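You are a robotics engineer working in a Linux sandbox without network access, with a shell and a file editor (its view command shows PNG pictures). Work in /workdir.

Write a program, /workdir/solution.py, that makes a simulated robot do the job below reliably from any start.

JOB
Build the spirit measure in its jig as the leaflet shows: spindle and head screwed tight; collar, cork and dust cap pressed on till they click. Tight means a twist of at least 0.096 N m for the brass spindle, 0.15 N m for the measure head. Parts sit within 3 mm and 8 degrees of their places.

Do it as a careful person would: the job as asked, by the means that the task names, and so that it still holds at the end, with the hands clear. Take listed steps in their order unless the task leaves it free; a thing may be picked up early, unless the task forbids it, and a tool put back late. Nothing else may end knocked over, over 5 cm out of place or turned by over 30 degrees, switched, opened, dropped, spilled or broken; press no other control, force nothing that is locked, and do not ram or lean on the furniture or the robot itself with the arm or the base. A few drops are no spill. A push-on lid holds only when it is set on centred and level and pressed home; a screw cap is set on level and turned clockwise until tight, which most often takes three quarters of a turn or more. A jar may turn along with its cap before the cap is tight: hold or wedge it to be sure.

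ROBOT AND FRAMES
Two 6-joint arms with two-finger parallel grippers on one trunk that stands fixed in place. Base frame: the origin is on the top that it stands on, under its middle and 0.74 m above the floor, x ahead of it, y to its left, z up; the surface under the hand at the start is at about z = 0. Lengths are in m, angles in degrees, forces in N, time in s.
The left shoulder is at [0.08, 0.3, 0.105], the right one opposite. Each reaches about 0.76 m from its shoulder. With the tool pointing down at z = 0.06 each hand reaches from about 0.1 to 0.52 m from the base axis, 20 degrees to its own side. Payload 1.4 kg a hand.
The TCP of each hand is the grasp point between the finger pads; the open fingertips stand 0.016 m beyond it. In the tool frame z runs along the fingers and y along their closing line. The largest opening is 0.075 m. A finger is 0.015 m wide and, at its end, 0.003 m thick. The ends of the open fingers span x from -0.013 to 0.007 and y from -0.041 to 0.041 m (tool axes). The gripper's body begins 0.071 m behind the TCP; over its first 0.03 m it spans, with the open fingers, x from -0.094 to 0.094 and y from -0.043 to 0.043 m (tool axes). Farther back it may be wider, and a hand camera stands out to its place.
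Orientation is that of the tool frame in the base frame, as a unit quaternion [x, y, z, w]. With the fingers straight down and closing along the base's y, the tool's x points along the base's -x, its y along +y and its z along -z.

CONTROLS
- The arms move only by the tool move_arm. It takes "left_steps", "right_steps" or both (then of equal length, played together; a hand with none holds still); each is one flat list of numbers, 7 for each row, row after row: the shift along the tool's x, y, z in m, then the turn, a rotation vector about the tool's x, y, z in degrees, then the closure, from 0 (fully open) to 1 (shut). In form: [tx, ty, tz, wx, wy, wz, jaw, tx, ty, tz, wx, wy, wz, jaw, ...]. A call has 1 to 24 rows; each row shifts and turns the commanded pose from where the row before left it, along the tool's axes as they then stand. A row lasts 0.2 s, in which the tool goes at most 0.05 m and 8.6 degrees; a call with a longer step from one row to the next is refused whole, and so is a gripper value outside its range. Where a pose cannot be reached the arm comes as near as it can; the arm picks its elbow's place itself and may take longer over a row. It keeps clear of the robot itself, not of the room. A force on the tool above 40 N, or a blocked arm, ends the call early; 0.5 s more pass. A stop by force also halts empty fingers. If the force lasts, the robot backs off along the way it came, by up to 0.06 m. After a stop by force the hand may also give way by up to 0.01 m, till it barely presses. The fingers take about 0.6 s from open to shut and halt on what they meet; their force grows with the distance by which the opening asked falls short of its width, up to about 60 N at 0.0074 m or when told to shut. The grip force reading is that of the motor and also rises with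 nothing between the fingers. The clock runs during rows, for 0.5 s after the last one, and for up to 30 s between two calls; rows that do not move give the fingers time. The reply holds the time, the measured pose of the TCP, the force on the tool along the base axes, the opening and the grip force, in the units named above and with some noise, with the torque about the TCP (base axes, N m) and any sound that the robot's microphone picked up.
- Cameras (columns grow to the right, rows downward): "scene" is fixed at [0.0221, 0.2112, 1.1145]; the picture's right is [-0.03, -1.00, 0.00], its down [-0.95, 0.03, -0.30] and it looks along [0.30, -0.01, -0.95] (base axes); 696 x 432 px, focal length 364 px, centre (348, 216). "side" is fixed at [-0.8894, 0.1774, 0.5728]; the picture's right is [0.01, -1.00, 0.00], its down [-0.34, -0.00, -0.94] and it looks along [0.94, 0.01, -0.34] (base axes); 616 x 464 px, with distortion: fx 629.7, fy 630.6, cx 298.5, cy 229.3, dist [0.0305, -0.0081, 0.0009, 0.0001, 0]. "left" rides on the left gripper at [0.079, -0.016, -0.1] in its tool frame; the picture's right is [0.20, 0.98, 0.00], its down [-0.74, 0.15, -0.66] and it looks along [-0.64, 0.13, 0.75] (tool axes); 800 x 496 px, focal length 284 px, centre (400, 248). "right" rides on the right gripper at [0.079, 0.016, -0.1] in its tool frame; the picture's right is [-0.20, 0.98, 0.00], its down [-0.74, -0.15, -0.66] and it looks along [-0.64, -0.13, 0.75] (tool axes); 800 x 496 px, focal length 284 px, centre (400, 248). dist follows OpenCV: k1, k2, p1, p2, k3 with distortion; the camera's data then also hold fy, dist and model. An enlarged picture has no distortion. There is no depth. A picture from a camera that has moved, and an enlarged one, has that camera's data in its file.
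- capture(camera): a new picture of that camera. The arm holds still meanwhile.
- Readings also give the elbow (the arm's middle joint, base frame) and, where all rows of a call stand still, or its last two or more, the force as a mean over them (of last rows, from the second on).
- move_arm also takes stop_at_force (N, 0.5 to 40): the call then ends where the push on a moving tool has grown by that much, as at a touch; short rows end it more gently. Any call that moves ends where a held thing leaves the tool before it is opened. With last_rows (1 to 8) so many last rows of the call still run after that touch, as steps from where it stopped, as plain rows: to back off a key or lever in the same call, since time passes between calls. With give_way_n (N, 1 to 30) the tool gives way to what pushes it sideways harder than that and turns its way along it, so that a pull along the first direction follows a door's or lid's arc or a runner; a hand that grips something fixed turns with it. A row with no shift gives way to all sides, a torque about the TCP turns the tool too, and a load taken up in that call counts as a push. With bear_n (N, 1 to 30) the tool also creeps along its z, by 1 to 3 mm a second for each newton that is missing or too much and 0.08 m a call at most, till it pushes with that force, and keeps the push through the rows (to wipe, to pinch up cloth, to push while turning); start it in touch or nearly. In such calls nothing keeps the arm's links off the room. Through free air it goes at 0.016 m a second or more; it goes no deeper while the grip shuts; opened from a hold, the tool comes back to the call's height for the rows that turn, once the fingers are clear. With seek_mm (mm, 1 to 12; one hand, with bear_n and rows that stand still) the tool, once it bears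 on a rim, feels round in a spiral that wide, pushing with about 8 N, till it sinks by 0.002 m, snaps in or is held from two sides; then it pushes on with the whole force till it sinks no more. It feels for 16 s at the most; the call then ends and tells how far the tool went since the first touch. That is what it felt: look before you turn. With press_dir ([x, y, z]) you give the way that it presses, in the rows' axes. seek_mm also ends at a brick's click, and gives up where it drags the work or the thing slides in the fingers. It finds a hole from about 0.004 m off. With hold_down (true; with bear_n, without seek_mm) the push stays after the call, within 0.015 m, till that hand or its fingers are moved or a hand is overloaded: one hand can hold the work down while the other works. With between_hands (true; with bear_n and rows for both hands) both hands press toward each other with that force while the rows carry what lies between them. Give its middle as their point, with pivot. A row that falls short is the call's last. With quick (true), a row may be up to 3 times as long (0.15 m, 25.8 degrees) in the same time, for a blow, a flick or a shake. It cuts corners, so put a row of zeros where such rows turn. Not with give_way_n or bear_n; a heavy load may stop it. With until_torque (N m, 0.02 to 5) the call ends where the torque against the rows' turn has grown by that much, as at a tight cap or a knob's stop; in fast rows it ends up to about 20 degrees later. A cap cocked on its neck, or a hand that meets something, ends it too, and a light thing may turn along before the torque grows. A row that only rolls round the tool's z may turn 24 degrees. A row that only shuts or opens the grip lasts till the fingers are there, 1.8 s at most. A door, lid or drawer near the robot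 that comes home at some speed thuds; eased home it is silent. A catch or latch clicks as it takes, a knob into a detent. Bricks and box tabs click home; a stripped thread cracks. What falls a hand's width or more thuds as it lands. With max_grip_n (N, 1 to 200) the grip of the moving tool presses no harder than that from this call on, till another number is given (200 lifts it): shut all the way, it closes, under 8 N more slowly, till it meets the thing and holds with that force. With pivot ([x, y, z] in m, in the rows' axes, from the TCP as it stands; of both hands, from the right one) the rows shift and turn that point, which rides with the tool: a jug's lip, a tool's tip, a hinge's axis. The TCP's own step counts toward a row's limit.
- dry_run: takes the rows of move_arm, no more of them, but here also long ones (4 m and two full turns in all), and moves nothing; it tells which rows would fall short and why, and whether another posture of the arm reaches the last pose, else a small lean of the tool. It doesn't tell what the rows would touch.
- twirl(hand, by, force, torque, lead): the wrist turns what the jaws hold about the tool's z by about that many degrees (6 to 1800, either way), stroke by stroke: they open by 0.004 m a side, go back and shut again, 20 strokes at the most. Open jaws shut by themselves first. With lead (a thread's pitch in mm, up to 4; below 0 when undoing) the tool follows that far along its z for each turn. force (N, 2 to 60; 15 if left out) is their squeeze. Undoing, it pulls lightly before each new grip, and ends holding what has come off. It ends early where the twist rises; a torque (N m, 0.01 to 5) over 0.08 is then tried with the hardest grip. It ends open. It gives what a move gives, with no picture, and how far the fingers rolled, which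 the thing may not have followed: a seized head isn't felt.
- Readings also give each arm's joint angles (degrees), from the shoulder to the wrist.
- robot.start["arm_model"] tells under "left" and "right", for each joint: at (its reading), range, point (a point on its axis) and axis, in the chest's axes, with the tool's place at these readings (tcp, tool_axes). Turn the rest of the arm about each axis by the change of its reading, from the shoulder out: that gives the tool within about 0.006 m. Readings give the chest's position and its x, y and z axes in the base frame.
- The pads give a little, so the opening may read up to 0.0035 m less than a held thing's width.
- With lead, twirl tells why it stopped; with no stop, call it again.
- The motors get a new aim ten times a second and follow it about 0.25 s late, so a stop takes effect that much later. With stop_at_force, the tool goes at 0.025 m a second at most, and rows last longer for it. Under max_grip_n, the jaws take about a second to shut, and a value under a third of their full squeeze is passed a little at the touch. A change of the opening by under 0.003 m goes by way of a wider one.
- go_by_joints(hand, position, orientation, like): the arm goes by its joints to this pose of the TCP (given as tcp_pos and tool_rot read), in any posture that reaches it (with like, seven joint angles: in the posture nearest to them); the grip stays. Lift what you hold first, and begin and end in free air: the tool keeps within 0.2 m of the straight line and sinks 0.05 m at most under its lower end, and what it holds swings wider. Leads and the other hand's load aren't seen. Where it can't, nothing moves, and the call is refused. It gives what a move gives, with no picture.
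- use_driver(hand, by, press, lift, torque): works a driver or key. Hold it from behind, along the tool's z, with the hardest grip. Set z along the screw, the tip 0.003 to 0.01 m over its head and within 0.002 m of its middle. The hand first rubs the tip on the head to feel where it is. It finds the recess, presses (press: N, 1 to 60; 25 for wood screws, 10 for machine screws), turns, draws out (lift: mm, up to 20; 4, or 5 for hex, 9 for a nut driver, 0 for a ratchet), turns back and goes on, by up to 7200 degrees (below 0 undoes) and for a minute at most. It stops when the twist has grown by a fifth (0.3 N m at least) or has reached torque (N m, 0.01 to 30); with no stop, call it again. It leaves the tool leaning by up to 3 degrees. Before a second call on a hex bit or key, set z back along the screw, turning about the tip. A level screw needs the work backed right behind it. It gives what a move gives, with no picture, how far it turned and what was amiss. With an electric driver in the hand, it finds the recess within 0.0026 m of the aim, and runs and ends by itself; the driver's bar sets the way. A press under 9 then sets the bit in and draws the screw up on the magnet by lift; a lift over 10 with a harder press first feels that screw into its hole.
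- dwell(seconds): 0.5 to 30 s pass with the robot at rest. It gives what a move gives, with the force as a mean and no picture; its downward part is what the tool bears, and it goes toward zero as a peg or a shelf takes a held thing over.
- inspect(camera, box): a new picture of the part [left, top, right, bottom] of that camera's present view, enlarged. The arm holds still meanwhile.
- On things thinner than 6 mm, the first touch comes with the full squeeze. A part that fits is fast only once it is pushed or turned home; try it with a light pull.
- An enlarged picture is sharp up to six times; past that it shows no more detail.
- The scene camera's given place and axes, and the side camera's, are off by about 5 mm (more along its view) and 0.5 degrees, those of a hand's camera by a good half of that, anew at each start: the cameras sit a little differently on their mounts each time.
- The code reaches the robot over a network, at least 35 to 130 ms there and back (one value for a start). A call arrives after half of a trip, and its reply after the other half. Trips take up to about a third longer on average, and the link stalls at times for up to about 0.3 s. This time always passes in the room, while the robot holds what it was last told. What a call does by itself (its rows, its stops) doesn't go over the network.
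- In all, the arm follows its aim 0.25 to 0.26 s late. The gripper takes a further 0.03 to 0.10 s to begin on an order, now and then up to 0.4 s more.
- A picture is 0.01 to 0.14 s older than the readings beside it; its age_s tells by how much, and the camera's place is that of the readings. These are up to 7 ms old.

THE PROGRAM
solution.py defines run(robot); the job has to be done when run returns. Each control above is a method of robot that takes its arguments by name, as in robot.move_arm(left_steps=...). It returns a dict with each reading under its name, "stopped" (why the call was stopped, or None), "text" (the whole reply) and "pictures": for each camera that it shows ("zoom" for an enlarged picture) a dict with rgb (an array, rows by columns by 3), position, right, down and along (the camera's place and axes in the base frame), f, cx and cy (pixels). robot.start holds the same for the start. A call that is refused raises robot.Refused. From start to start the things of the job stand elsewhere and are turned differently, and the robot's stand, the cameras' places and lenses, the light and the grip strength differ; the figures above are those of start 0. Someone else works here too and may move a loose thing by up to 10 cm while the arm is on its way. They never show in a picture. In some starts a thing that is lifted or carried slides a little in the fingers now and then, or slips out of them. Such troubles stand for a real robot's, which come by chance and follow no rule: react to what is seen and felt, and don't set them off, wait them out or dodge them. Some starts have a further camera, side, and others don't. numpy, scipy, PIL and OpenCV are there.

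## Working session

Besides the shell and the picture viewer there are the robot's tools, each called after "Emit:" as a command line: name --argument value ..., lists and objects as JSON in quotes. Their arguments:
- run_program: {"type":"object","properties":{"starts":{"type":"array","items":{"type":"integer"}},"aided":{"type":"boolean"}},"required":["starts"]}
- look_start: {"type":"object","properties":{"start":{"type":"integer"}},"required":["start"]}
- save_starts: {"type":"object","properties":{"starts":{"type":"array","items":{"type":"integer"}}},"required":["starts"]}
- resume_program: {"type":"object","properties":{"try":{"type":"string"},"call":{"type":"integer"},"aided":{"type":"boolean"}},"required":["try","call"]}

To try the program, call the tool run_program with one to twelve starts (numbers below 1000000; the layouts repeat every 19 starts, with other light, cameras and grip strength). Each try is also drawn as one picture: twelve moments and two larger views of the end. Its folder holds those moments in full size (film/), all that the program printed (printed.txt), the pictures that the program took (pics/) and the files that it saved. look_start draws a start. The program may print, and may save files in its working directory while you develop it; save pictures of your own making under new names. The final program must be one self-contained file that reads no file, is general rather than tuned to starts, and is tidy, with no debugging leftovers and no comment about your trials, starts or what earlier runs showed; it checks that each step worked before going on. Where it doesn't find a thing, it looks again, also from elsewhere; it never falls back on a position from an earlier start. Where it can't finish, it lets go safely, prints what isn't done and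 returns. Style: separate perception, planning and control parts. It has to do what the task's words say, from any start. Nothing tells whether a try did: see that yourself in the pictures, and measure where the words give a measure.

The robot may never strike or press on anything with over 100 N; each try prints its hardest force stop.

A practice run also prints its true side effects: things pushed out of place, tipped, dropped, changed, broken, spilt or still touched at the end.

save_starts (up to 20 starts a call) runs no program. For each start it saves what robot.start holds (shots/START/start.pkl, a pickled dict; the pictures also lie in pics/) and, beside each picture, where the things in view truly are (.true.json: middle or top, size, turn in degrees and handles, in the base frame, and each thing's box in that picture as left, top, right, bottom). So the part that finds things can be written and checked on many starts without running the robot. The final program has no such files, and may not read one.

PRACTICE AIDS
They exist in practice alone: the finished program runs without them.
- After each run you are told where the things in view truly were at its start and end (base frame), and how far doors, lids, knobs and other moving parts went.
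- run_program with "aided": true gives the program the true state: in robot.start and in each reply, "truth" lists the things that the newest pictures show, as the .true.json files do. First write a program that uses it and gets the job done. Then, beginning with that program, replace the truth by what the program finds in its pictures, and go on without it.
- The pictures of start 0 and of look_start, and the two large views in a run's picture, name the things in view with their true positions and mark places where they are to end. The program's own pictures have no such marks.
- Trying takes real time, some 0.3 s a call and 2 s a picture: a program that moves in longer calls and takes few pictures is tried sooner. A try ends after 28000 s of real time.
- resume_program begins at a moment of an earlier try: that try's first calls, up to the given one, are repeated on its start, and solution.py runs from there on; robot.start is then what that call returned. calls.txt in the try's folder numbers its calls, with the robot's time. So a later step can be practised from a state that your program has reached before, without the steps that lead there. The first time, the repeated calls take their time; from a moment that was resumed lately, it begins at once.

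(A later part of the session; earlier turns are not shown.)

```bash
cd /workdir && cat sol/j_arm.py sol/o_fitter.py
```

```text
# ======================================================================================
# Control
# ======================================================================================

class Friction:
    """By how much an arm's joints trail their command. It grows with the load and is learned on the way."""
    WIDTH = np.array([.56, .56, .56, 1.27, 1.24, 1.02]) * DEG
    WIDTH_PER_TORQUE = np.array([0, .132, .132, .33, .33, 0]) * DEG
    SAG_PER_TORQUE = np.array([0, -.03, -.025, -.05, 0, 0]) * DEG
    PULSE_START = np.array([.08, 0, -.16, -.24, -.06, -.17]) * DEG
    PULSE_GAIN = np.array([.53, .9, .76, .6, .64, .57])

    def __init__(self, hand):
        self.hand, self.sag, self.width, self.local = hand, np.zeros(6), self.WIDTH.copy(), np.zeros((2, 6))

    def lead(self, joints, way):
        """The command's lead over joints that turn the given way, from -1 through 0 to 1."""
        torques = Chain(self.hand, joints).gravity_torques()
        return self.sag + self.SAG_PER_TORQUE * torques + way * (self.width + self.WIDTH_PER_TORQUE * abs(torques))

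    def pulse(self, joints, change, way):
        """The lead which, kept up for two rows, turns resting joints by a small change."""
        excess = np.minimum(abs(change) / self.PULSE_GAIN, abs(change) + 0.5 * DEG)
        return self.lead(joints, way) + way * (self.PULSE_START + self.local[(way > 0) * 1, range(6)] + excess)

    def learn_move(self, way, short):
        short = np.clip(short, -DEG, DEG) * abs(way)
        self.sag, self.width = self.sag + 0.08 * short, self.width + 0.12 * short * way
        self.local *= 0.7

    def learn_pulse(self, way, short):
        short = np.clip(short * way, -0.4 * DEG, 0.4 * DEG) / self.PULSE_GAIN
        self.local[(way > 0) * 1, range(6)] += 0.45 * short
        self.local[(way <= 0) * 1, range(6)] += 0.15 * short


class Arm:
    """One arm, moved in true poses. It leads its sticky joints by as much as they trail."""

    def __init__(self, robot, hand, room):
        self.robot, self.hand, self.room, self.calibration = robot, hand, room, room.calibration
        self.joints, self.sense = read_joints(hand, robot.start), np.zeros(6)
        self.opening = robot.start[hand + '_gripper_width']
        self.load, self.sounds = None, []
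        self.friction = Friction(hand)
        self.command, self.closure = self.joints.copy(), 0.0
        self._commanded_pose, self._reading = read_pose(hand, robot.start), robot.start
        self._lens = robot.start['pictures'][hand]
        self.mount = self._given_mount = inverse(Chain(hand, self.joints).tool) @ camera_pose(self._lens)
        room.arms[hand] = self.bulk()

    # ---- state

    @property
    def chain(self):
        return self.calibration.chain(self.hand, self.joints, self.sense)

    @property
    def pose(self):
        return self.chain.tool

    @property
    def fingers(self):
        return Fingers(self.opening), self.pose

    def spheres(self):
        """The hand and its load in the tool frame."""
        spheres = hand_spheres(self.hand, max(self.opening, FULL_OPENING * (1 - self.closure)))
        return spheres if self.load is None else np.vstack([spheres, load_spheres(*self.load)])

    def bulk(self):
        """The whole arm, coarsely, in the base frame."""
        tool = moved_spheres(self.pose, hand_spheres(self.hand, self.opening))
        return np.vstack([tool[tool[:, 3] > 7 * MM], link_spheres(self.chain)])

    def _note_joints(self, joints):
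        self.sense, self.joints = sense_after(self.sense, joints - self.joints), joints

    def _take(self, reading):
        self._reading, self.opening = reading, reading[self.hand + '_gripper_width']
        self._note_joints(read_joints(self.hand, reading))
        for line in re.findall(r'heard: (.*)', reading['text']):
            self.sounds += re.findall(r'[a-z]+', line)

    # ---- pictures

    def look(self, points=None, margin=10 * MM):
        """A picture of the hand's camera, enlarged round the points if there are any."""
        if points is None:
            picture = self.robot.capture(camera=self.hand)['pictures'][self.hand]
        else:
            wide = View(self._lens, self.pose @ self.mount)
            picture = self.robot.inspect(camera=self.hand, box=zoom_box(wide, points, margin))['pictures']['zoom']
        self._note_joints(joints_for(self.hand, camera_pose(picture) @ inverse(self._given_mount)))
        return View(picture, self.pose @ self.mount)

    # ---- rows

    def play(self, commands, opening=None, **options):
        """Plays a row for each set of commanded motor angles, and then one that sets the opening."""
        commands = np.clip(commands, LOWEST - 3.5 * DEG, HIGHEST + 3.5 * DEG)
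        rows, pose = [], self._commanded_pose
        for joints in commands:
            move = untwist(inverse(pose) @ Chain(self.hand, joints).tool)
            count = int(max(np.linalg.norm(move[:3]) / 0.048, np.linalg.norm(move[3:]) / (8.4 * DEG))) + 1
            for following in [pose @ twist(move * k / count) for k in range(1, count + 1)]:
                step = np.round(untwist(inverse(pose) @ following), 9)
                rows.append([*step[:3], *np.degrees(step[3:]), self.closure])
                pose = following
        if opening is not None:
            self.set_opening(opening)
            rows.append([0] * 6 + [self.closure])
        self.command, self._commanded_pose = commands[-1], pose
        for first in range(0, len(rows), 24):
            steps = [float(value) for row in rows[first:first + 24] for value in row]
            reading = self.robot.move_arm(**{self.hand + '_steps': steps}, **options)
            self._take(reading)
            DATA.append(('call', CLOCK[0], self.hand, self.command, self.joints, reading[self.hand + '_wrist_force'], reading[self.hand + '_wrist_torque'], self.opening))
            if reading['stopped'] or 'out of reach' in reading['text']:
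                self._commanded_pose = read_pose(self.hand, reading)
                self.relax()
                break
        if self.load is not None and ('left the tool' in str(reading['stopped']) or self.opening < 2.5 * MM):
            self.load = None
            raise Dropped(f'the {self.hand} hand lost its part')
        if reading['stopped']:
            raise Stopped(f'the {self.hand} hand was stopped')

    def relax(self):
        """Commands the pose where the arm stands. Rows add up with small errors, which this also clears."""
        command = np.clip(self.relaxed(), LOWEST - 3.5 * DEG, HIGHEST + 3.5 * DEG)
        pose = Chain(self.hand, command).tool
        try:
            self._take(self.robot.go_by_joints(
                hand=self.hand, position=pose[:3, 3].tolist(), like=self._reading[self.hand + '_joint angles'],
                orientation=Rotation.from_matrix(pose[:3, :3]).as_quat().tolist()))
            self.command, self._commanded_pose = command, pose
        except self.robot.Refused as e:
            note('REFUSED', e)

    def relaxed(self):
        """The command under which the arm stays where it is and pushes on nothing."""
        return self.joints + self.friction.lead(self.joints, 0)

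    def set_opening(self, opening):
        """Sets the opening that the next rows ask for."""
        self.closure = float(np.clip(1 - opening / FULL_OPENING, 0, 1))

    def open_to(self, opening):
        self.load = None
        self.play([self.relaxed()], opening)

    def shut(self, force):
        self.set_opening(0)
        self.play([self.command] * 2, max_grip_n=force)

    # ---- moves

    def joints_along(self, poses):
        """The motor angles from here through the poses, and the way that each joint last turns."""
        path, sense = [self.joints], self.sense
        for pose in poses:
            joints = self.calibration.motor_joints(self.hand, pose, 9 * DEG)
            if joints is None:
                raise Failure(f'the {self.hand} hand cannot reach that far')
            play = self.calibration.play(self.hand)
            sense = sense_after(sense, joints - play * sense - path[-1])
            path.append(joints - play * sense)
        path = np.array(path)
        return np.vstack([path[:-1], path[-1] + 0.3 * (path[-2] - path[-1]), path[-1]]), sense

    def commands_along(self, path):
        way = np.clip(np.diff(path, axis=0) / (0.04 * DEG), -1, 1)
        return [joints + self.friction.lead(joints, w) for joints, w in zip(path[1:], way)], way[-1]

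    def bearing(self, joints, point, force):
        """The extra lead with which the joints push at a point of the tool with a force."""
        chain = Chain(self.hand, joints)
        return chain.jacobian(apply(chain.tool, point))[:3].T @ force / STIFFNESS

    def follow(self, poses, free=True):
        """Goes through the poses, one row each, and comes to rest at the last."""
        path, sense = self.joints_along(poses)
        commands, way = self.commands_along(path)
        self.play([*commands, commands[-1], path[-1] + self.friction.lead(path[-1], 0)])
        self.sense, short = sense, path[-1] - self.joints
        if free and abs(short).max() < 2 * DEG:
            steady = (abs(path[-1] - path[max(0, len(path) - 6)]) > 1.5 * DEG) & (abs(way) == 1)
            self.friction.learn_move(way * steady, short)
            DATA.append(('move', self.hand, way * steady, short, path[-1] - path[-3]))
        elif free:
            note('SHORT', short / DEG)

    def travel(self, goal):
        """Goes to the goal by a free way."""
        self.follow(Route(self.room, self.hand, self.pose, goal, self.spheres()).poses())
        self.relax()

    def slide(self, goal, step=12 * MM, free=True):
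        """Goes to the goal in a straight line."""
        self.follow(straight_path(self.pose, goal, step), free)

    def withdraw(self, shift):
        """Draws the empty hand away in a straight line, tilting it where the wrist needs that."""
        poses = straight_path(self.pose, shifted(self.pose, shift), 12 * MM)
        self.follow([tilted_into_reach(self.room, self.hand, pose) for pose in poses])

    def nudge(self, change):
        """Turns joints by small angles with a short pulse, which friction does not swallow."""
        start, way = self.joints, np.sign(change) * (abs(change) > 0.06 * DEG)
        pulse = start + self.friction.pulse(start, change, way)
        self.play([pulse, pulse, self.relaxed() + change * abs(way)])
        self.friction.learn_pulse(way, start + change - self.joints)
        DATA.append(('nudge', self.hand, change, self.joints - start))

    def dip(self, point, depth):
        """Lowers or lifts a point of the tool by the shoulder alone, so that the other joints stay stuck."""
        chain, way = self.chain, np.eye(6)[1] * np.sign(depth)
        change = way * abs(depth / chain.jacobian(apply(chain.tool, point))[2, 1])
        start = self.joints + self.friction.lead(self.joints, way)
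        commands = [start + change * share for share in (.35, .7, 1, 1)]
        self.play([*commands, commands[-1] - way * 0.5 * DEG])

    def before_dip(self, pose, point, depth):
        """The pose from which a dip of that depth leads to the given one."""
        chain = self.chain
        angle, pivot = depth / chain.jacobian(apply(pose, point))[2, 1], frame(None, chain.points[1])
        return pivot @ twist(np.r_[0, 0, 0, chain.axes[1] * angle]) @ inverse(pivot) @ pose

    def wiggle(self):
        """Eases the wrist's friction to each side in turn, so that a bevel can guide what is lowered onto it."""
        ease = 0.9 * (self.friction.lead(self.joints, 1) - self.friction.lead(self.joints, 0))
        middle = self.command + np.eye(6)[1] * 0.5 * DEG
        ways = [(0, 0, 0, pitch, yaw, 0) for pitch, yaw in ((1, 1), (1, -1), (-1, -1), (-1, 1))]
        self.play([*(middle + ease * np.repeat(ways, 2, 0)), self.command])

    def lean_on(self, point, force, rows=3):
        """Pushes at a point of the tool with a force, by commanding each joint to bear its share."""
        start, goal = self.command, self.relaxed() + self.bearing(self.joints, point, force)
        self.play([start + (goal - start) * (k + 1) / rows for k in range(rows)])

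    def turn(self, poses, point, force, **options):
        """Turns about the vertical from the first pose through the others while pushing.

        Gives the torque about the turn's axis that the joints then bear beyond their friction.
        """
        path = np.delete(self.joints_along(poses)[0], [0, -2], 0)
        commands, _ = self.commands_along(path)
        commands = [command + self.bearing(joints, point, force) for command, joints in zip(commands, path[1:])]
        self.play([*commands, commands[-1]], **options)
        rates = (path[-1] - path[-2]) / abs(wrap(yaw_of(poses[-1]) - yaw_of(poses[-2])))
        note('lag', (path[-1] - self.joints) / DEG, rates)
        return STIFFNESS * (path[-1] - self.joints) @ rates

    def correction(self, goal, point, slack=1.0 * DEG):
        """The joint changes that take a point of the tool to where it is in the goal pose.

        Few joints are used where the orientation allows it, since each one that moves adds scatter.
        """
        chain = self.chain
        here = apply(chain.tool, point)
        miss = np.r_[apply(goal, point) - here, untwist(goal @ inverse(chain.tool))[3:]]
        jacobian = chain.jacobian(here)
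        for used in ([3, 4], [1, 3, 4], [1, 3, 4, 5], [0, 1, 3, 4, 5], [1, 2, 3, 4, 5]):
            weights = np.repeat([1 / (0.1 * MM), 1 / slack], 3)
            change = np.zeros(6)
            change[used] = np.linalg.lstsq(jacobian[:, used] * weights[:, None], miss * weights, rcond=None)[0]
            left = miss - jacobian @ change
            if np.linalg.norm(left[:3]) < 0.5 * MM and np.linalg.norm(left[3:]) < slack:
                break
        else:
            change = np.linalg.solve(jacobian.T @ jacobian + 1e-7 * np.eye(6), jacobian.T @ miss)
        way = np.sign(change) * (abs(change) > 0.08 * DEG)
        return change - self.calibration.play(self.hand) * (way - self.sense) * abs(way) * 0.5


def sense_after(sense, turn):
    """Where joints stand in their play, from -1 to 1, after the motors have turned."""
    return np.clip(sense + turn / (0.2 * DEG) * (abs(turn) > 0.05 * DEG), -1, 1)


def zoom_box(view, points, margin):
    """The part of a view, in its own proportions, that holds the points and a margin round them."""
    points = np.reshape(points, (-1, 3))
    pixels = np.clip(view.pixels(points), 0, view.size)
    room = margin * view.focal / max(view.depths(points).min(), 0.05)
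    share = np.clip(((np.ptp(pixels, axis=0) + 2 * room) / view.size).max(), 1 / 5.9, 0.95)
    half = view.size * share / 2
    middle = np.clip((pixels.min(0) + pixels.max(0)) / 2, half, view.size - half)
    return [int(round(v)) for v in (*(middle - half), *(middle + half))]



class Fitter:
    """Puts the part that a hand holds into the jig."""
    SEARCH = np.array([(0, 0), (0, 0), (1.1, 0), (-1.1, 0), (0, .9), (0, -.9), (2, 0), (-2, 0), (0, 0)]) * MM

    def __init__(self, room, inspector, arm, name):
        self.room, self.inspector, self.arm, self.name, self.step = room, inspector, arm, name, STEPS[name]
        self.entry, self.seat = self.step.entry * MM, self.step.seat * MM
        self.plan = plan_fitting(room, arm.hand, name, arm.load[1])
        if self.plan is None:
            raise Failure(f'the {name} cannot be brought to the jig as it is held')
        self.yaw, self.jig = self.plan.yaw, room.jig
        self.axis = room.jig @ room.built.get(self.step.guide, np.eye(4))
        self.held = arm.load[1]
        self.turned = 0.0

    @property
    def foot(self):
        return self.held[:3, 3]

    @property
    def height(self):
        """The height of the part's foot in the jig."""
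        return apply(inverse(self.jig), apply(self.arm.pose, self.foot))[2]

    @property
    def off_axis(self):
        return np.linalg.norm(apply(inverse(self.axis) @ self.arm.pose, self.foot)[:2])

    def on_axis(self, height, turn=0.0):
        """The tool's pose with the part's foot on the axis at that height in the jig, turned clockwise."""
        base = apply(inverse(self.jig), self.axis[:3, 3])[2]
        return self.axis @ upright(UP * (height - base), self.yaw - turn - yaw_of(self.axis)) @ inverse(self.held)

    def hold(self, held):
        self.held, self.arm.load = held, (SHAPES[self.name], held)

    def look(self):
        self.jig, self.axis = self.inspector.sight_axis(self.arm, self.name, self.jig)
        self.held = self.arm.load[1]
        if SHAPES[self.name].bar is not None:
            self.yaw += wrap(yaw_of(self.jig) - self.yaw, np.pi)

    def bring(self):
        arm, top = self.arm, stack_top(self.room)
        arm.travel(self.on_axis(top + 14 * MM))
        self.look()
        if top > self.entry + 2 * MM:
            if self.height > top + 9 * MM:
                arm.slide(self.on_axis(top + 6 * MM), 5 * MM)
            for _ in range(3):
                if self.off_axis < 1.2 * MM:
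                    break
                arm.nudge(arm.correction(self.on_axis(self.height), self.foot))
        arm.slide(self.on_axis(self.entry + 4.5 * MM), 8 * MM)

    def line_up(self, offset):
        """Brings the foot over the entry, onto the arc along which the shoulder will lower it."""
        arm, moves = self.arm, 0
        self.look()
        for attempt in range(10):
            gap = np.clip(self.height - self.entry, 2.3 * MM, 5.5 * MM)
            goal = arm.before_dip(shifted(self.on_axis(self.entry - 0.5 * MM), offset), self.foot, gap + 0.5 * MM)
            miss = apply(goal - arm.pose, self.foot)
            turn = np.linalg.norm(untwist(goal @ inverse(arm.pose))[3:])
            note('line', miss * 1000, turn / DEG, 'over', (self.height - self.entry) * 1000)
            if np.linalg.norm(miss) < (0.5 + 0.04 * attempt) * MM and turn < 1.8 * DEG:
                return
            if np.linalg.norm(miss) > 5 * MM or turn > 4 * DEG:
                arm.slide(goal, 5 * MM)
                moves += 4
            else:
                arm.nudge(arm.correction(goal, self.foot))
                moves += 1
            if moves >= 4:
                self.look()
                moves = 0

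    def sink(self):
        """Lowers the part onto the entry and bears lightly on it; True if it has gone in."""
        arm, inside = self.arm, self.entry - self.step.depth * MM
        if self.step.action == 'let in':
            arm.dip(self.foot, self.height - self.entry + 4.5 * MM)
            self.look()
            self.report('seen')
            return self.off_axis < 1.0 * MM
        arm.dip(self.foot, self.height - self.entry + 8 * MM)
        self.report('dip')
        if self.height > inside - 1 * MM:
            arm.wiggle()
            self.report('wiggle')
        if inside < self.height < self.entry - 3 * MM:
            arm.dip(self.foot, 4 * MM)
            self.report('dip')
        self.look()
        self.report('seen')
        return self.height < inside and self.off_axis < 3 * MM

    def judge_distance(self):
        """A part that stands on the entry shows how its distance from the camera was misjudged."""
        sight = unit(self.foot - self.arm.mount[:3, 3])
        farther = (self.entry - self.height) / (self.arm.pose[2, :3] @ sight)
        most = 6 * SHAPES[self.name].roughness
        note('farther', farther * 1000)
        self.hold(shifted(self.held, sight * np.clip(0.7 * farther, -most, most)))

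    def enter(self):
        for ahead, across in self.SEARCH:
            self.line_up(rot_z(heading_and_tilt(self.arm.pose)[0]) @ [ahead, across, 0])
            if self.sink():
                return
            if self.step.action != 'let in':
                self.judge_distance()
            self.arm.dip(self.foot, self.height - self.entry - 4.5 * MM)
        raise Failure(f'the {self.name} does not go in')

    def report(self, word):
        arm = self.arm
        local = apply(inverse(self.axis), apply(arm.pose, self.foot))
        note(word, 'h', self.height * 1000, 'off', local[:2] * 1000, 'lean', lean_of(inverse(self.axis) @ arm.pose @ self.held) / DEG, 'w', arm.opening * 1000, arm._reading[arm.hand + '_wrist_force'], arm._reading[arm.hand + '_wrist_torque'], (arm.command - arm.joints) / DEG)

    def lower(self, height):
        """Lets the part down along its guide till it rests."""
        arm = self.arm
        if self.height > height + 2 * MM:
            arm.slide(self.on_axis(height - 1 * MM), 4 * MM, free=False)
            self.report('lower')
        for _ in range(3):
            if self.height < height + 0.8 * MM:
                return
            before = self.height
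            arm.dip(self.foot, self.height - height + 4 * MM)
            arm.wiggle()
            self.report('lower')
            if before - self.height < 1 * MM:
                return

    @property
    def clicked(self):
        return [sound for sound in self.arm.sounds if sound in ('snap', 'pop')][-1:] == ['snap']

    def press(self):
        self.arm.shut(self.step.squeeze)
        for force in (4, 8, 12, 16, 20, 24):
            if self.clicked:
                break
            self.arm.lean_on(self.foot, -UP * force)
            self.report('press %d' % force)
        self.arm.lean_on(self.foot, -UP * 2)
        self.report('eased')

    def sweep(self, height, start, end, step=8 * DEG):
        """The poses of a turn about the axis, from one angle of the stroke to another."""
        count = max(2, int(np.ceil(abs(end - start) / step)))
        return [self.on_axis(height, turn) for turn in np.linspace(start, end, count + 1)]

    @property
    def stroke_angle(self):
        """How far the hand stands turned from the start of its stroke."""
        turn = heading_and_tilt(self.on_axis(0.0))[0] - heading_and_tilt(self.arm.pose)[0]
        return wrap(turn - self.plan.stroke / 2) + self.plan.stroke / 2

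    def open_and_turn_back(self, height, angle):
        arm = self.arm
        arm.open_to(usual_width(self.name) + 14 * MM)
        self.held = inverse(grasp_pose(np.eye(4), *self.grasp, self.step.grip * MM))
        arm.follow(self.sweep(height, self.stroke_angle, angle)[1:])
        arm.relax()

    def grip_anew(self, height):
        """Opens, turns back and takes hold again; gives the part's height as it is then seen."""
        arm = self.arm
        self.open_and_turn_back(height, 0.0)
        self.jig, fit = self.inspector.measure_seat(arm, self.name, self.jig, upright(UP * height))
        self.axis, height, nominal = self.jig @ upright(fit.position), fit.position[2], self.held
        for _ in range(2):
            if np.linalg.norm(apply(self.on_axis(height) - arm.pose, self.foot)) > 2 * MM:
                arm.nudge(arm.correction(self.on_axis(height), self.foot))
        arm.shut(self.step.squeeze)
        self.hold(centred(inverse(arm.pose) @ self.on_axis(height) @ nominal, self.name))
        self.report('shut')
        return height

    def stroke(self, height):
        """Turns briskly while the seat is far, then in short steps; True once the twist shows that it is tight."""
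        arm, push, wanted = self.arm, -UP * 1.5, 1.5 * self.step.twist
        angle = self.stroke_angle
        free = min(self.step.turns * 2 * np.pi - self.turned - 90 * DEG, self.plan.stroke - angle)
        if free > 15 * DEG:
            self.report('stroke %.0f twist %.3f' % (self.turned / DEG, arm.turn(self.sweep(height, angle, angle + free), self.foot, push)))
            angle, self.turned = angle + free, self.turned + free
        strained, baseline = 0.0, np.median(self.idle[-5:] or [0])
        while angle < self.plan.stroke - 3 * DEG + (strained > 0) * 15 * DEG:
            more = (5 if strained else 10) * DEG
            try:
                torque = arm.turn(self.sweep(height, angle, angle + more, 4 * DEG), self.foot, push, **OVER.get('opt', {}))
            except Stopped:
                self.report('STOPPED'); TRUE(self.name, True); angle = self.stroke_angle; OVER['opt'] = {}
                continue
            angle, self.turned = angle + more, self.turned + more
            self.report('step %.0f twist %.3f base %.3f' % (self.turned / DEG, torque, baseline))
            if strained or torque - baseline > 0.05: TRUE(self.name, True)
            if torque - baseline > OVER.get(self.name, wanted) or strained > 22 * DEG:
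                return True
            if torque - baseline > 0.6 * self.step.twist:
                strained += more
            else:
                strained = 0.0
                self.idle.append(torque)
                baseline = np.median(self.idle[-5:])
        return False

    def screw(self):
        self.grasp, self.idle, height = heading_and_tilt(inverse(self.held)), [], self.height
        OVER['opt'] = dict(OVER.get('use', {}))
        self.arm.shut(self.step.squeeze)
        while not self.stroke(height):
            if self.turned > (self.step.turns + 2) * 2 * np.pi:
                raise Failure(f'the {self.name} does not get tight')
            height = self.grip_anew(height)
            TRUE(self.name)
        self.arm.relax()
        self.report('relaxed')
        straightest = stance_of(self.arm.hand, self.on_axis(height))[3]
        self.open_and_turn_back(height, np.clip(straightest, 0, self.plan.stroke))

    def let_go(self):
        arm, room = self.arm, self.room
        yaw = yaw_of(inverse(self.jig) @ arm.pose @ self.held)
        arm.open_to(wide_opening(usual_width(self.name)))
        top = max(stack_top(room), self.seat + SHAPES[self.name].height)
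        arm.withdraw(UP * (top + 6 * MM - apply(arm.pose, UP * FINGERTIP)[2]))
        _, fit = self.inspector.measure_seat(arm, self.name, self.jig, upright(UP * self.seat, yaw))
        room.built[self.name] = upright([*np.clip(fit.position[:2], -0.7 * MM, 0.7 * MM), self.seat], yaw_of(fit.pose))

    def run(self):
        self.arm.sounds.clear()
        self.bring()
        self.enter()
        CHECKPOINT(self.name + ' in', self)
        self.finish()

    def finish(self):
        if self.step.action == 'set':
            self.lower(self.seat)
        if self.step.action == 'press':
            self.lower(self.seat + 2 * MM)
            self.press()
        if self.step.action == 'screw':
            self.screw()
        self.let_go()
```

```bash
cd /workdir && cat sol/l_survey.py sol/m_eyes.py sol/n_hands.py sol/g_calib.py tmp/dev.py tmp/run_b.py
```

```text
def blind_spots(view, groups):
    """The pixels of a view that are covered by groups of spheres."""
    mask = np.zeros(view.rgb.shape[:2], np.uint8)
    for spheres in groups:
        depths = view.depths(spheres[:, :3])
        for (x, y), depth, radius in zip(view.pixels(spheres[:, :3]), depths, spheres[:, 3]):
            if depth > 2 * radius and max(abs(x), abs(y)) < 9999:
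                cv2.circle(mask, (int(x), int(y)), int(view.focal * radius / depth) + 2, 1, -1)
    return mask


def finger_mask(view, arm):
    """The pixels of a hand camera's view that its own fingers cover."""
    mask = np.zeros(view.rgb.shape[:2], np.uint8)
    for side in (-1, 1):
        sections = [[(Fingers.EDGE - x, side * (arm.opening / 2 + y), Fingers.TIP - back)
                     for x in (0, width) for y in (0, thickness)]
                    for back, width, thickness in zip(Fingers.BACK, Fingers.WIDTH, Fingers.THICKNESS)]
        for lower, upper in zip(sections, sections[1:]):
            pixels = view.pixels(apply(arm.pose, lower + upper))
            cv2.fillConvexPoly(mask, cv2.convexHull(pixels.astype(np.int32)), 1)
    return cv2.dilate(mask, np.ones((5, 5), np.uint8))


class Lookout:
    """Takes the pictures from which the room and the arms' errors are learned."""
    JIG_CORNERS = level_border(.065, .04, .005, .065)

    def __init__(self, robot, room, arms):
        self.robot, self.room, self.arms = robot, room, arms

    def hand_sight(self, arm, points=None, margin=10 * MM):
        view = arm.look(points, margin)
        return Colours(view, finger_mask(view, arm))

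    def scene_sight(self, zoom=1):
        """The scene camera's view, pieced together from enlarged tiles over the work area."""
        view = View(self.robot.capture(camera='scene')['pictures']['scene'])
        if zoom > 1:
            width, height = view.size
            mosaic = cv2.resize(view.rgb, None, fx=zoom, fy=zoom, interpolation=cv2.INTER_LINEAR)
            wanted = view.pixels(work_area(0.04, self.room.jig[:3, 3], 0.48))
            for column, row in sorted({tuple(tile) for tile in (wanted[view.shows(wanted)] * zoom // view.size).astype(int)}):
                box = [int(v) // zoom for v in (column * width, row * height, (column + 1) * width, (row + 1) * height)]
                tile = self.robot.inspect(camera='scene', box=box)['pictures']['zoom']
                scale = view.focal * zoom / tile['f']
                x, y = view.centre * zoom - np.array([tile['cx'], tile['cy']]) * scale + (scale - 1) / 2
                cv2.warpAffine(np.asarray(tile['rgb'], np.float32), np.array([[scale, 0, x], [0, scale, y]]),
                               mosaic.shape[1::-1], mosaic, cv2.INTER_LINEAR, cv2.BORDER_TRANSPARENT)
            view = View(dict(rgb=mosaic, f=view.focal * zoom, cx=view.centre[0] * zoom, cy=view.centre[1] * zoom), view.pose)
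        return Colours(view, blind_spots(view, [arm.bulk() * [1, 1, 1, 0.8] for arm in self.arms.values()]))

    def measure_mount(self, arm):
        """Finds where the hand's camera sits from how it sees the fingers."""
        tool, spread = inverse(arm.mount), np.repeat([3 * MM, 0.3 * DEG], 3)
        for opening in (FULL_OPENING, 20 * MM, 45 * MM):
            arm.open_to(opening)
            tips = apply(arm.pose, [(0, y * (opening / 2 + 10 * MM), z) for y in (-1, 1) for z in (-.025, .015)])
            view, edges = arm.look(tips), FingerEdges(arm.opening)
            fit = fit_outline(view, edges, view.pose @ tool, spread, search=8 * MM)
            fit = fit_outline(view, edges, view.pose @ tool, spread, start=fit.pose)
            note('mount', arm.hand, fit.support, untwist(arm._given_mount @ inverse(view.pose) @ fit.pose) * 1000, view=view, bodies=[(edges, fit.pose)])
            if fit.support > 0.45:
                tool, spread = inverse(view.pose) @ fit.pose, fit.covariance * 1.5
                arm.mount = inverse(tool)
        return np.ndim(spread) == 2

    def sight_jig(self, arm):
        """Takes a picture of the jig and learns from it; False if the jig was not made out."""
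        room, calibration = self.room, self.room.calibration
        first = calibration.count(arm.hand) == 0
        doubt = 50 * MM if first else 25 * MM
        view = arm.look(apply(room.jig, self.JIG_CORNERS), doubt * 0.8)
        fit = fit_jig(view, room.jig, [arm.fingers, *room.bodies()], doubt)
        note('jig', arm.hand, fit.support, untwist(inverse(room.jig) @ fit.pose) * np.repeat([1000, 1 / DEG], 3), view=view, bodies=[(Jig(), fit.pose)])
        if fit.support < 0.48:
            return False
        calibration.learn(arm.hand, arm.joints, arm.sense, fit)
        return True

    def calibrate(self, arm):
        measured = False
        for count in (VIEWS, 2 * VIEWS):
            for pose in calibration_poses(self.room, arm.hand, count):
                arm.travel(pose)
                measured = measured or self.measure_mount(arm)
                if measured:
                    self.sight_jig(arm)
                if self.room.calibration.count(arm.hand) >= VIEWS:
                    return
        if self.room.calibration.count(arm.hand) < 2:
            raise Failure(f'the {arm.hand} hand could not find its bearings on the jig')

    def park(self, arm):
        arm.travel(parking_pose(self.room, arm.hand))
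        self.room.arms[arm.hand] = arm.bulk()

    def find_fixtures(self, sights):
        room = self.room
        jig = find_jig(sights)
        if jig is not None:
            room.calibration.set_rough_jig(jig)
            room.leaflet = find_leaflet(sights, jig)



def part_corners(name, pose):
    shape = SHAPES[name]
    return apply(pose, [(x * shape.extent, y * shape.radius, z) for x in (-1, 1) for y in (-1, 1)
                        for z in (0, shape.height)])


class Inspector:
    """Measures single parts, loose, held or built in, with a hand's camera."""

    def __init__(self, room):
        self.room = room

    def locate(self, arm, name, before=None):
        """Corrects a loose part's pose, perhaps building on an earlier fit; None if it is not there."""
        guess, doubt = self.room.loose[name], 25 * MM if before is None else 3 * MM
        spread = standing_spread(name, doubt)
        if before is not None:
            spread = before.covariance + np.diag(np.square([.8 * MM, .8 * MM, .5 * MM, .3 * DEG, .3 * DEG, .3 * DEG]))
        view = arm.look(part_corners(name, guess), doubt)
        fit = fit_part(view, name, guess, spread, [arm.fingers, *self.room.bodies((name,))], doubt)
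        note('locate', name, fit.support, (fit.position - guess[:3, 3]) * 1000, 'z', fit.position[2] * 1000, view=view, bodies=[(SHAPES[name], fit.pose)], others=[arm.fingers])
        if fit.support < 0.3:
            return None
        self.room.loose[name] = fit.pose
        return fit

    def measure_hold(self, arm, name, doubt, others=()):
        """Corrects the pose of the part in the hand; False if it was not made out."""
        shape, held = arm.load
        corners = part_corners(name, arm.pose @ held)
        view = arm.look([corners, corners - UP * 10 * MM], 4 * doubt)
        fit = fit_held(view, name, arm.pose, held, [arm.fingers, *others], doubt)
        new = inverse(arm.pose) @ fit.pose
        note('held', name, fit.support, new[:3, 3] * 1000, (new - held)[:3, 3] * 1000, new[:2, 2] / DEG, view=view, bodies=[(shape, fit.pose)], others=[arm.fingers])
        if fit.support < 0.3:
            return False
        arm.load = shape, new
        return True

    def check_hold(self, arm, name, view, others=()):
        """Measures the part in the hand anew if the view shows that it has slid."""
        shape, held = arm.load
        fit = fit_held(view, name, arm.pose, held, [arm.fingers, *others], 0.7 * MM)
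        slid = np.linalg.norm(fit.position - apply(arm.pose, held[:3, 3]))
        note('check', fit.support, slid * 1000)
        if fit.support < 0.3 or slid > 0.8 * MM + shape.roughness:
            self.measure_hold(arm, name, (2 if fit.support < 0.4 else 1) * MM, others)

    def stack(self):
        """The jig with all that is in it."""
        return Group([(Jig(), np.eye(4))] + [(SHAPES[name], pose) for name, pose in self.room.built.items()])

    def stack_corners(self):
        top = stack_top(self.room)
        half = Jig.HALF if top < 0.08 else Jig.BLOCK[:2]
        return apply(self.room.jig, np.vstack([level_border(*half, max(top - 0.09, 0), 0.02), UP * top]))

    def fit_stack(self, view, jig, others):
        """The jig's pose in a view, from the outline of all that is built."""
        middle = frame(None, UP * max(stack_top(self.room) - 0.04, 0))
        stack = Group([(self.stack(), inverse(middle))])
        fit = best_fit(view, stack, jig @ middle, np.array([1.5 * MM, 1.5 * MM, 0.8 * MM, *[.4 * DEG] * 3]), others, 4 * MM)
        note('stack', fit.support, untwist(inverse(self.room.jig @ middle) @ fit.pose) * np.repeat([1000, 1 / DEG], 3), view=view, bodies=[(stack, fit.pose)], others=others)
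        return fit.pose @ inverse(middle)

    def sight_axis(self, arm, name, jig):
        """The jig's pose and that of the part which guides the held one, as this hand sees them."""
        room, guide = self.room, STEPS[name].guide
        shape, held = arm.load
        view = arm.look(np.vstack([self.stack_corners(), part_corners(name, arm.pose @ held)]), 5 * MM)
        self.check_hold(arm, name, view, [(self.stack(), jig)])
        others = [arm.fingers, (shape, arm.pose @ arm.load[1])]
        jig = self.fit_stack(view, jig, others)
        if guide == 'jig':
            return jig, jig
        others += [(SHAPES[other], jig @ pose) for other, pose in room.built.items() if other != guide]
        spread = np.array([.4 * MM, .4 * MM, .15 * MM, .15 * DEG, .15 * DEG, .3 * DEG])
        fit = fit_outline(view, SHAPES[guide], jig @ room.built[guide], spread, others, reach=1.0 * MM)
        note('guide', fit.support, fit.points, (inverse(jig) @ fit.pose)[:3, 3] * 1000, (inverse(jig) @ fit.pose)[:2, 2] / DEG)
        return jig, fit.pose

    def measure_seat(self, arm, name, jig, guess):
        """The jig's pose, and the fit in the jig's frame of a part that stands about at the guess there."""
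        shape = SHAPES[name]
        view = arm.look(np.vstack([self.stack_corners(), part_corners(name, jig @ guess)]), 8 * MM)
        jig = self.fit_stack(view, jig, [arm.fingers, (shape, jig @ guess)])
        spread = np.array([.4 * MM, .4 * MM, 3 * MM, 1 * DEG, 1 * DEG, 1 * DEG])
        fit = best_fit(view, shape, jig @ guess, spread, [arm.fingers, (self.stack(), jig)], 8 * MM)
        note('seat', name, fit.support, (inverse(jig) @ fit.pose)[:3, 3] * 1000, (inverse(jig) @ fit.pose)[:2, 2] / DEG, view=view, bodies=[(self.stack(), jig), (shape, fit.pose)], others=[arm.fingers])
        fit.pose = inverse(jig) @ fit.pose
        return jig, fit


class Handler:
    """Takes parts from the table and puts them down."""
    GRIP = 20

    def __init__(self, room, inspector):
        self.room, self.inspector = room, inspector

    def take(self, arm, name, grasp):
        room = self.room
        arm.set_opening(wide_opening(grasp.width))
        arm.travel(grasp.hover)
        fit = self.inspector.locate(arm, name)
        if fit is None:
            raise Failure(f'the {name} is not where it was seen')
        fit.covariance += np.diag(np.square([1 * MM, 1 * MM, 1 * MM, 0, 0, 0]))
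        fit = self.inspector.locate(arm, name, fit) or fit
        for attempt in range(5):
            goal = grasp_pose(room.loose[name], grasp.heading, grasp.tilt, grasp.grip)
            tip = UP * FINGERTIP
            miss = rot_z(-grasp.heading) @ (apply(goal, tip) - apply(arm.pose, tip))
            note('reach', miss * 1000)
            if np.all(abs(miss) < np.array([2.5, 2, 1.0 if grasp.grip < 2 * MM else 1.6]) * MM):
                break
            if np.linalg.norm(miss) > 5 * MM:
                arm.slide(goal)
                fit = self.inspector.locate(arm, name, fit) or fit
            else:
                arm.nudge(arm.correction(goal, tip, 2 * DEG))
        held = centred(inverse(arm.pose) @ room.loose[name], name)
        arm.shut(self.GRIP)
        note('shut', name, arm.opening * 1000, arm._reading[arm.hand + '_finger_force'])
        if not -4.5 * MM < arm.opening - grasp.width < 2 * MM:
            raise Failure(f'the fingers missed the {name}')
        del room.loose[name]
        arm.load = SHAPES[name], held
        arm.slide(shifted(arm.pose, grasp.retreat))
        self.inspector.measure_hold(arm, name, 0.7 * MM)

    def put_down(self, arm, name, grasp, spot):
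        held = arm.load[1]
        yaw = grasp.heading - heading_and_tilt(inverse(held))[0]
        goal = upright(spot, yaw) @ inverse(held)
        arm.travel(shifted(goal, grasp.retreat))
        self.inspector.check_hold(arm, name, arm.look(part_corners(name, arm.pose @ held)))
        goal = upright(spot, yaw) @ inverse(arm.load[1])
        arm.slide(shifted(goal, UP * 5 * MM))
        foot = arm.load[1][:3, 3]
        for _ in range(5):
            before = apply(arm.pose, foot)[2]
            arm.dip(foot, 4 * MM)
            note('lower', before * 1000, apply(arm.pose, foot)[2] * 1000)
            if before - apply(arm.pose, foot)[2] < 1.5 * MM:
                break
        part = arm.pose @ arm.load[1]
        self.room.loose[name] = upright(part[:3, 3] * [1, 1, 0], yaw_of(part))
        arm.open_to(wide_opening(grasp.width))
        arm.withdraw(grasp.retreat)

class Calibration:
    """Where the hands truly are, learned from the pictures that their cameras take of the jig.

    A true joint angle is the motor's plus an offset, a bend under the arm's weight and a play that
    depends on the way the joint last turned. A small twist of the tool takes up the rest.
    """
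    EXPECTED = np.r_[np.zeros(6), np.array([0, .05, .06, .4, .4, 0, -.15, 0, 0, -.1, -.15, -.15]) * DEG, np.zeros(6)]
    SPREAD = np.r_[np.array([3, 3, 3, 3, 3, 5, .01, .04, .06, .35, .3, .01, .12, .03, .03, .1, .12, .12]) * DEG,
                   np.full(3, 0.8 * MM), np.full(3, 0.25 * DEG)]
    JOINT_NOISE = np.array([.08, .04, .04, .12, .12, .15]) * DEG

    def __init__(self):
        self.values = {hand: self.EXPECTED.copy() for hand in SIDES}
        self.jig = self._first_jig = None
        self._sightings = []

    def set_rough_jig(self, pose):
        self.jig = self._first_jig = pose

    def count(self, hand):
        return sum(sighting[0] == hand for sighting in self._sightings)

    def play(self, hand):
        return self.values[hand][12:18]

    def _correction(self, hand, joints, sense):
        values = self.values[hand]
        return values[:6] + values[6:12] * Chain(hand, joints).gravity_torques() + values[12:18] * sense

    def chain(self, hand, joints, sense):
        chain = Chain(hand, joints + self._correction(hand, joints, sense))
        chain.tool = chain.tool @ twist(self.values[hand][18:])
        return chain

    def motor_joints(self, hand, pose, slack=0.0):
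        """The motor angles for a true tool pose, or None if the arm cannot take it."""
        true = joints_for(hand, pose @ inverse(twist(self.values[hand][18:])))
        if true is None:
            return None
        joints = true - self._correction(hand, true - self.values[hand][:6], 0.0)
        return joints if np.all((joints > LOWEST - slack) & (joints < HIGHEST + slack)) else None

    def learn(self, hand, joints, sense, fit):
        """Takes in a fit of the jig that was made with the arm at these motor angles."""
        seen = inverse(self.chain(hand, joints, sense).tool) @ fit.pose
        self._sightings.append((hand, joints, sense, seen, fit.covariance))
        DATA.append(('sighting', hand, joints, sense, seen, fit.covariance, self._first_jig))
        for _ in range(3):
            self._improve()

    def _improve(self):
        hands, size = list(SIDES), len(self.EXPECTED)
        jig_off = np.r_[(self.jig - self._first_jig)[:2, 3], wrap(yaw_of(self.jig) - yaw_of(self._first_jig))]
        weights = np.r_[self.SPREAD, self.SPREAD, 8 * MM, 8 * MM, 1.5 * DEG] ** -2
        information = np.diag(weights)
        pull = -weights * np.concatenate([self.values[hand] - self.EXPECTED for hand in hands] + [jig_off])
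        turn = np.kron(np.eye(2), self.jig[:3, :3])
        for hand, joints, sense, seen, covariance in self._sightings:
            chain = self.chain(hand, joints, sense)
            placed = chain.tool @ seen
            miss = turn @ untwist(inverse(self.jig) @ placed)
            by_joint, axes = chain.jacobian(placed[:3, 3]), chain.tool[:3, :3]
            by_tool = np.block([[axes, np.cross(axes.T, placed[:3, 3] - chain.tool[:3, 3]).T], [0 * axes, axes]])
            slopes, first = np.zeros((6, len(weights))), hands.index(hand) * size
            slopes[:, first:first + size] = np.hstack([by_joint, by_joint * chain.gravity_torques(),
                                                       by_joint * sense, by_tool])
            slopes[[0, 1, 5], [-3, -2, -1]] = -1
            weight = np.linalg.inv(2 * turn @ covariance @ turn.T + by_joint * self.JOINT_NOISE ** 2 @ by_joint.T
                                   + np.diag(np.repeat([0.15 * MM, 0.05 * DEG], 3) ** 2))
            information += slopes.T @ weight @ slopes
            pull -= slopes.T @ weight @ miss
        step = np.linalg.solve(information, pull)
        for k, hand in enumerate(hands):
            self.values[hand] = self.values[hand] + step[k * size:(k + 1) * size]
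        self.jig = upright(self.jig[:3, 3] + [step[-3], step[-2], 0], yaw_of(self.jig) + step[-1])


import pickle, time
np.set_printoptions(precision=2, suppress=True, linewidth=220)
LOG = []; TEXT = []; DATA = []; ROBOT = [None]; CLOCK = [0.0]
def fmt(a):
    if isinstance(a, (float, np.floating)): return '%.2f' % a
    return str(a)
def note(*words, view=None, bodies=(), others=()):
    line = '%5.0f ' % CLOCK[0] + ' '.join(fmt(w) for w in words)
    if view is not None:
        im = view.rgb.clip(0, 255).astype(np.uint8)
        LOG.append(dict(text=line, jpg=cv2.imencode('.webp', im, [cv2.IMWRITE_WEBP_QUALITY, 101])[1], f=view.focal, c=view.centre, pose=view.pose, bodies=[(describe(s), p) for s, p in bodies], others=[(describe(s), p) for s, p in others]))
        line = '[%d] ' % (len(LOG) - 1) + line
    TEXT.append(line)
def describe(s):
    for n, t in SHAPES.items():
        if t is s: return n
    if isinstance(s, Group): return ('Group', [(describe(a), p) for a, p in s.bodies])
    if isinstance(s, Fingers): return (type(s).__name__, s.half * 2)
    return (type(s).__name__,)
class Spy:
    def __init__(s, robot): s._r = robot; s.start = robot.start; s.Refused = robot.Refused; s.truth = {t['name']: t for t in robot.start.get('truth', [])}; s.n = 0; ROBOT[0] = s
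    def __getattr__(s, name):
        def call(**k):
            r = getattr(s._r, name)(**k); s.n += 1
            CLOCK[0] = r.get('time_s', CLOCK[0])
            s.truth.update({t['name']: t for t in r.get('truth', [])})
            extra = [l for l in r['text'].split('\n') if l and not l.startswith(('left_', 'right_', 'time_s', 'chest')) and 'joints allow' not in l and 'stops so far' not in l] if name not in ('inspect', 'capture') else []
            if extra or r.get('stopped'): note('  call', s.n, name, str(r.get('stopped'))[:80], [e[:110] for e in extra if not e.startswith('stopped')])
            return r
        return call
def save():
    pickle.dump(LOG, open('log.pkl', 'wb')); pickle.dump(DATA, open('data.pkl', 'wb')); open('notes.txt', 'w').write('\n'.join(TEXT) + '\n')
WORLD = {}; OVER = {}
def TRUE(name, fresh=False):
    if fresh: ROBOT[0].capture(camera='scene')
    t = ROBOT[0].truth.get(name)
    if t: note('   true', name, t['foot_top_z'], 'yaw', t['yaw'], 'tilt', t['tilt'], t['centre'][:2])
def CHECKPOINT(label, extra=None):
    room, arms = WORLD['room'], WORLD['arms']
    plain = lambda o, skip: {k: v for k, v in o.__dict__.items() if k not in skip}
    state = dict(n=ROBOT[0].n, cal=room.calibration.__dict__, room=plain(room, ['calibration']), more=WORLD.get('more', lambda: None)(),
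                 arms={h: (plain(a, ['robot', 'room', 'calibration', 'friction', 'load', '_reading', '_lens']), a.friction.__dict__, a.load and (describe(a.load[0]), a.load[1]),
                           {k: v for k, v in a._lens.items() if k != 'rgb'}) for h, a in arms.items()})
    if isinstance(extra, Fitter): state['fitter'] = (extra.arm.hand, plain(extra, ['room', 'inspector', 'arm', 'step', 'plan']), extra.plan.__dict__)
    WORLD.setdefault('ck', {})[ROBOT[0].n] = pickle.dumps(state)
    pickle.dump(WORLD['ck'], open('ck.pkl', 'wb')); note('checkpoint', label, 'call', ROBOT[0].n)
def restore(robot, run, n):
    state = pickle.loads(pickle.load(open('/workdir/runs/%s/ck.pkl' % run, 'rb'))[n])
    room = Room(Calibration()); room.calibration.__dict__.update(state['cal']); room.__dict__.update(state['room']); arms = {}
    for h, (d, f, load, lens) in state['arms'].items():
        a = arms[h] = Arm.__new__(Arm); a.__dict__.update(d); a.robot, a.room, a.calibration = robot, room, room.calibration
        a.friction = Friction(h); a.friction.__dict__.update(f); a.load = load and (SHAPES[load[0]], load[1]); a._reading = robot.start
        a._lens = dict(lens, rgb=np.zeros((496, 800, 3), np.uint8))
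    robot.n = n
    return room, arms, state
def truth_line(robot, names):
    robot.capture(camera='scene')
    for n in names: TRUE(n)
def truth_pose(t):
    return upright(np.array(t['centre']) - UP * SHAPES[t['name']].height / 2, t['yaw'] * DEG)
def run(robot):
    robot = Spy(robot)
    try:
        room = Room(Calibration()); arms = {h: Arm(robot, h, room) for h in SIDES}; look = Lookout(robot, room, arms)
        WORLD.update(room=room, arms=arms)
        look.find_fixtures([look.scene_sight()])
        for a in arms.values(): look.park(a)
        s = look.scene_sight(3); note('scene', view=s.view); LOG[-1]['seen'] = s.seen > 0; LOG[-1]['truth'] = dict(robot.truth)
        look.find_fixtures([s])
        for name, t in robot.truth.items():
            if name in SHAPES: room.loose[name] = truth_pose(t)
        t = robot.truth['seal rest']; room.rest = upright(np.array(t['centre']) * [1, 1, 0], t['yaw'] * DEG)
        lay = room.loose['push bar'][0, 3]
        k = int(round(abs(robot.start['pictures']['scene']['position'][0]) * 1e4))
        if k % 2: OVER['use'] = dict(until_torque=0.06)
        if k % 3 == 0: OVER['brass spindle'] = .25; OVER['measure head'] = .38
        note('OVER', OVER)
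        insp = Inspector(room); handler = Handler(room, insp); ready = set(); last = [None]
        def use(hand):
            a = arms[hand]
            if last[0] is not None and last[0] is not a: look.park(last[0])
            last[0] = a
            if hand not in ready:
                look.calibrate(a); ready.add(hand)
                v = room.calibration.values[a.hand]; note(a.hand, v[:18] / DEG, v[18:21] * 1000, v[21:] / DEG, room.jig[:2, 3] * 1000)
                w = look.hand_sight(a); note('wide', view=w.view); LOG[-1]['seen'] = w.seen > 0; LOG[-1]['truth'] = dict(robot.truth)
            return a
        for h in sorted(SIDES, key=lambda h: -stance_of(h, room.jig)[0]): use(h)
        for name in list(STEPS)[:UPTO]:
          for attempt in range(3):
            note('=====', name); CHECKPOINT(name)
            try:
                g = plan_direct(room, name, room.loose[name], list(SIDES))
                if g is None:
                    take, put = plan_relay(room, name, list(SIDES)); a = use(take.hand)
                    spot = (put.pose @ inverse(take.pose) @ room.loose[name])[:3, 3] * [1, 1, 0]
                    note('relay', take.hand, take.tilt / DEG, spot)
                    handler.take(a, name, take); handler.put_down(a, name, put, spot)
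                    g = plan_direct(room, name, room.loose[name], list(SIDES))
                a = use(g.hand); note('grasp', g.hand, g.tilt / DEG, g.heading / DEG)
                handler.take(a, name, g)
                Fitter(room, insp, a, name).run()
                truth_line(robot, [name])
                break
            except Failure as e:
                note('FAILURE', name, e); a = last[0]
                if a.load is not None or attempt == 2: raise
                note('  at', a.pose[:3, 3], 'opening', a.opening)
                a.open_to(FULL_OPENING); a.withdraw(UP * 0.06); CHECKPOINT('trouble')
                w = look.hand_sight(a); note('wide', view=w.view); LOG[-1]['seen'] = w.seen > 0; LOG[-1]['truth'] = dict(robot.truth)
                look.park(a)
                s = look.scene_sight(3); note('scene', view=s.view); LOG[-1]['seen'] = s.seen > 0; LOG[-1]['truth'] = dict(robot.truth)
                TRUE(name)
                if robot.truth[name]['tilt'] > 10: raise
                for n, t in robot.truth.items():
                    if n in SHAPES and n not in room.built: room.loose[n] = truth_pose(t)
        look.park(last[0])
        truth_line(robot, list(STEPS))
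    except Failure as e:
        print('FAILED', e)
    finally:
        save()
UPTO = 11; VIEWS = 8
```

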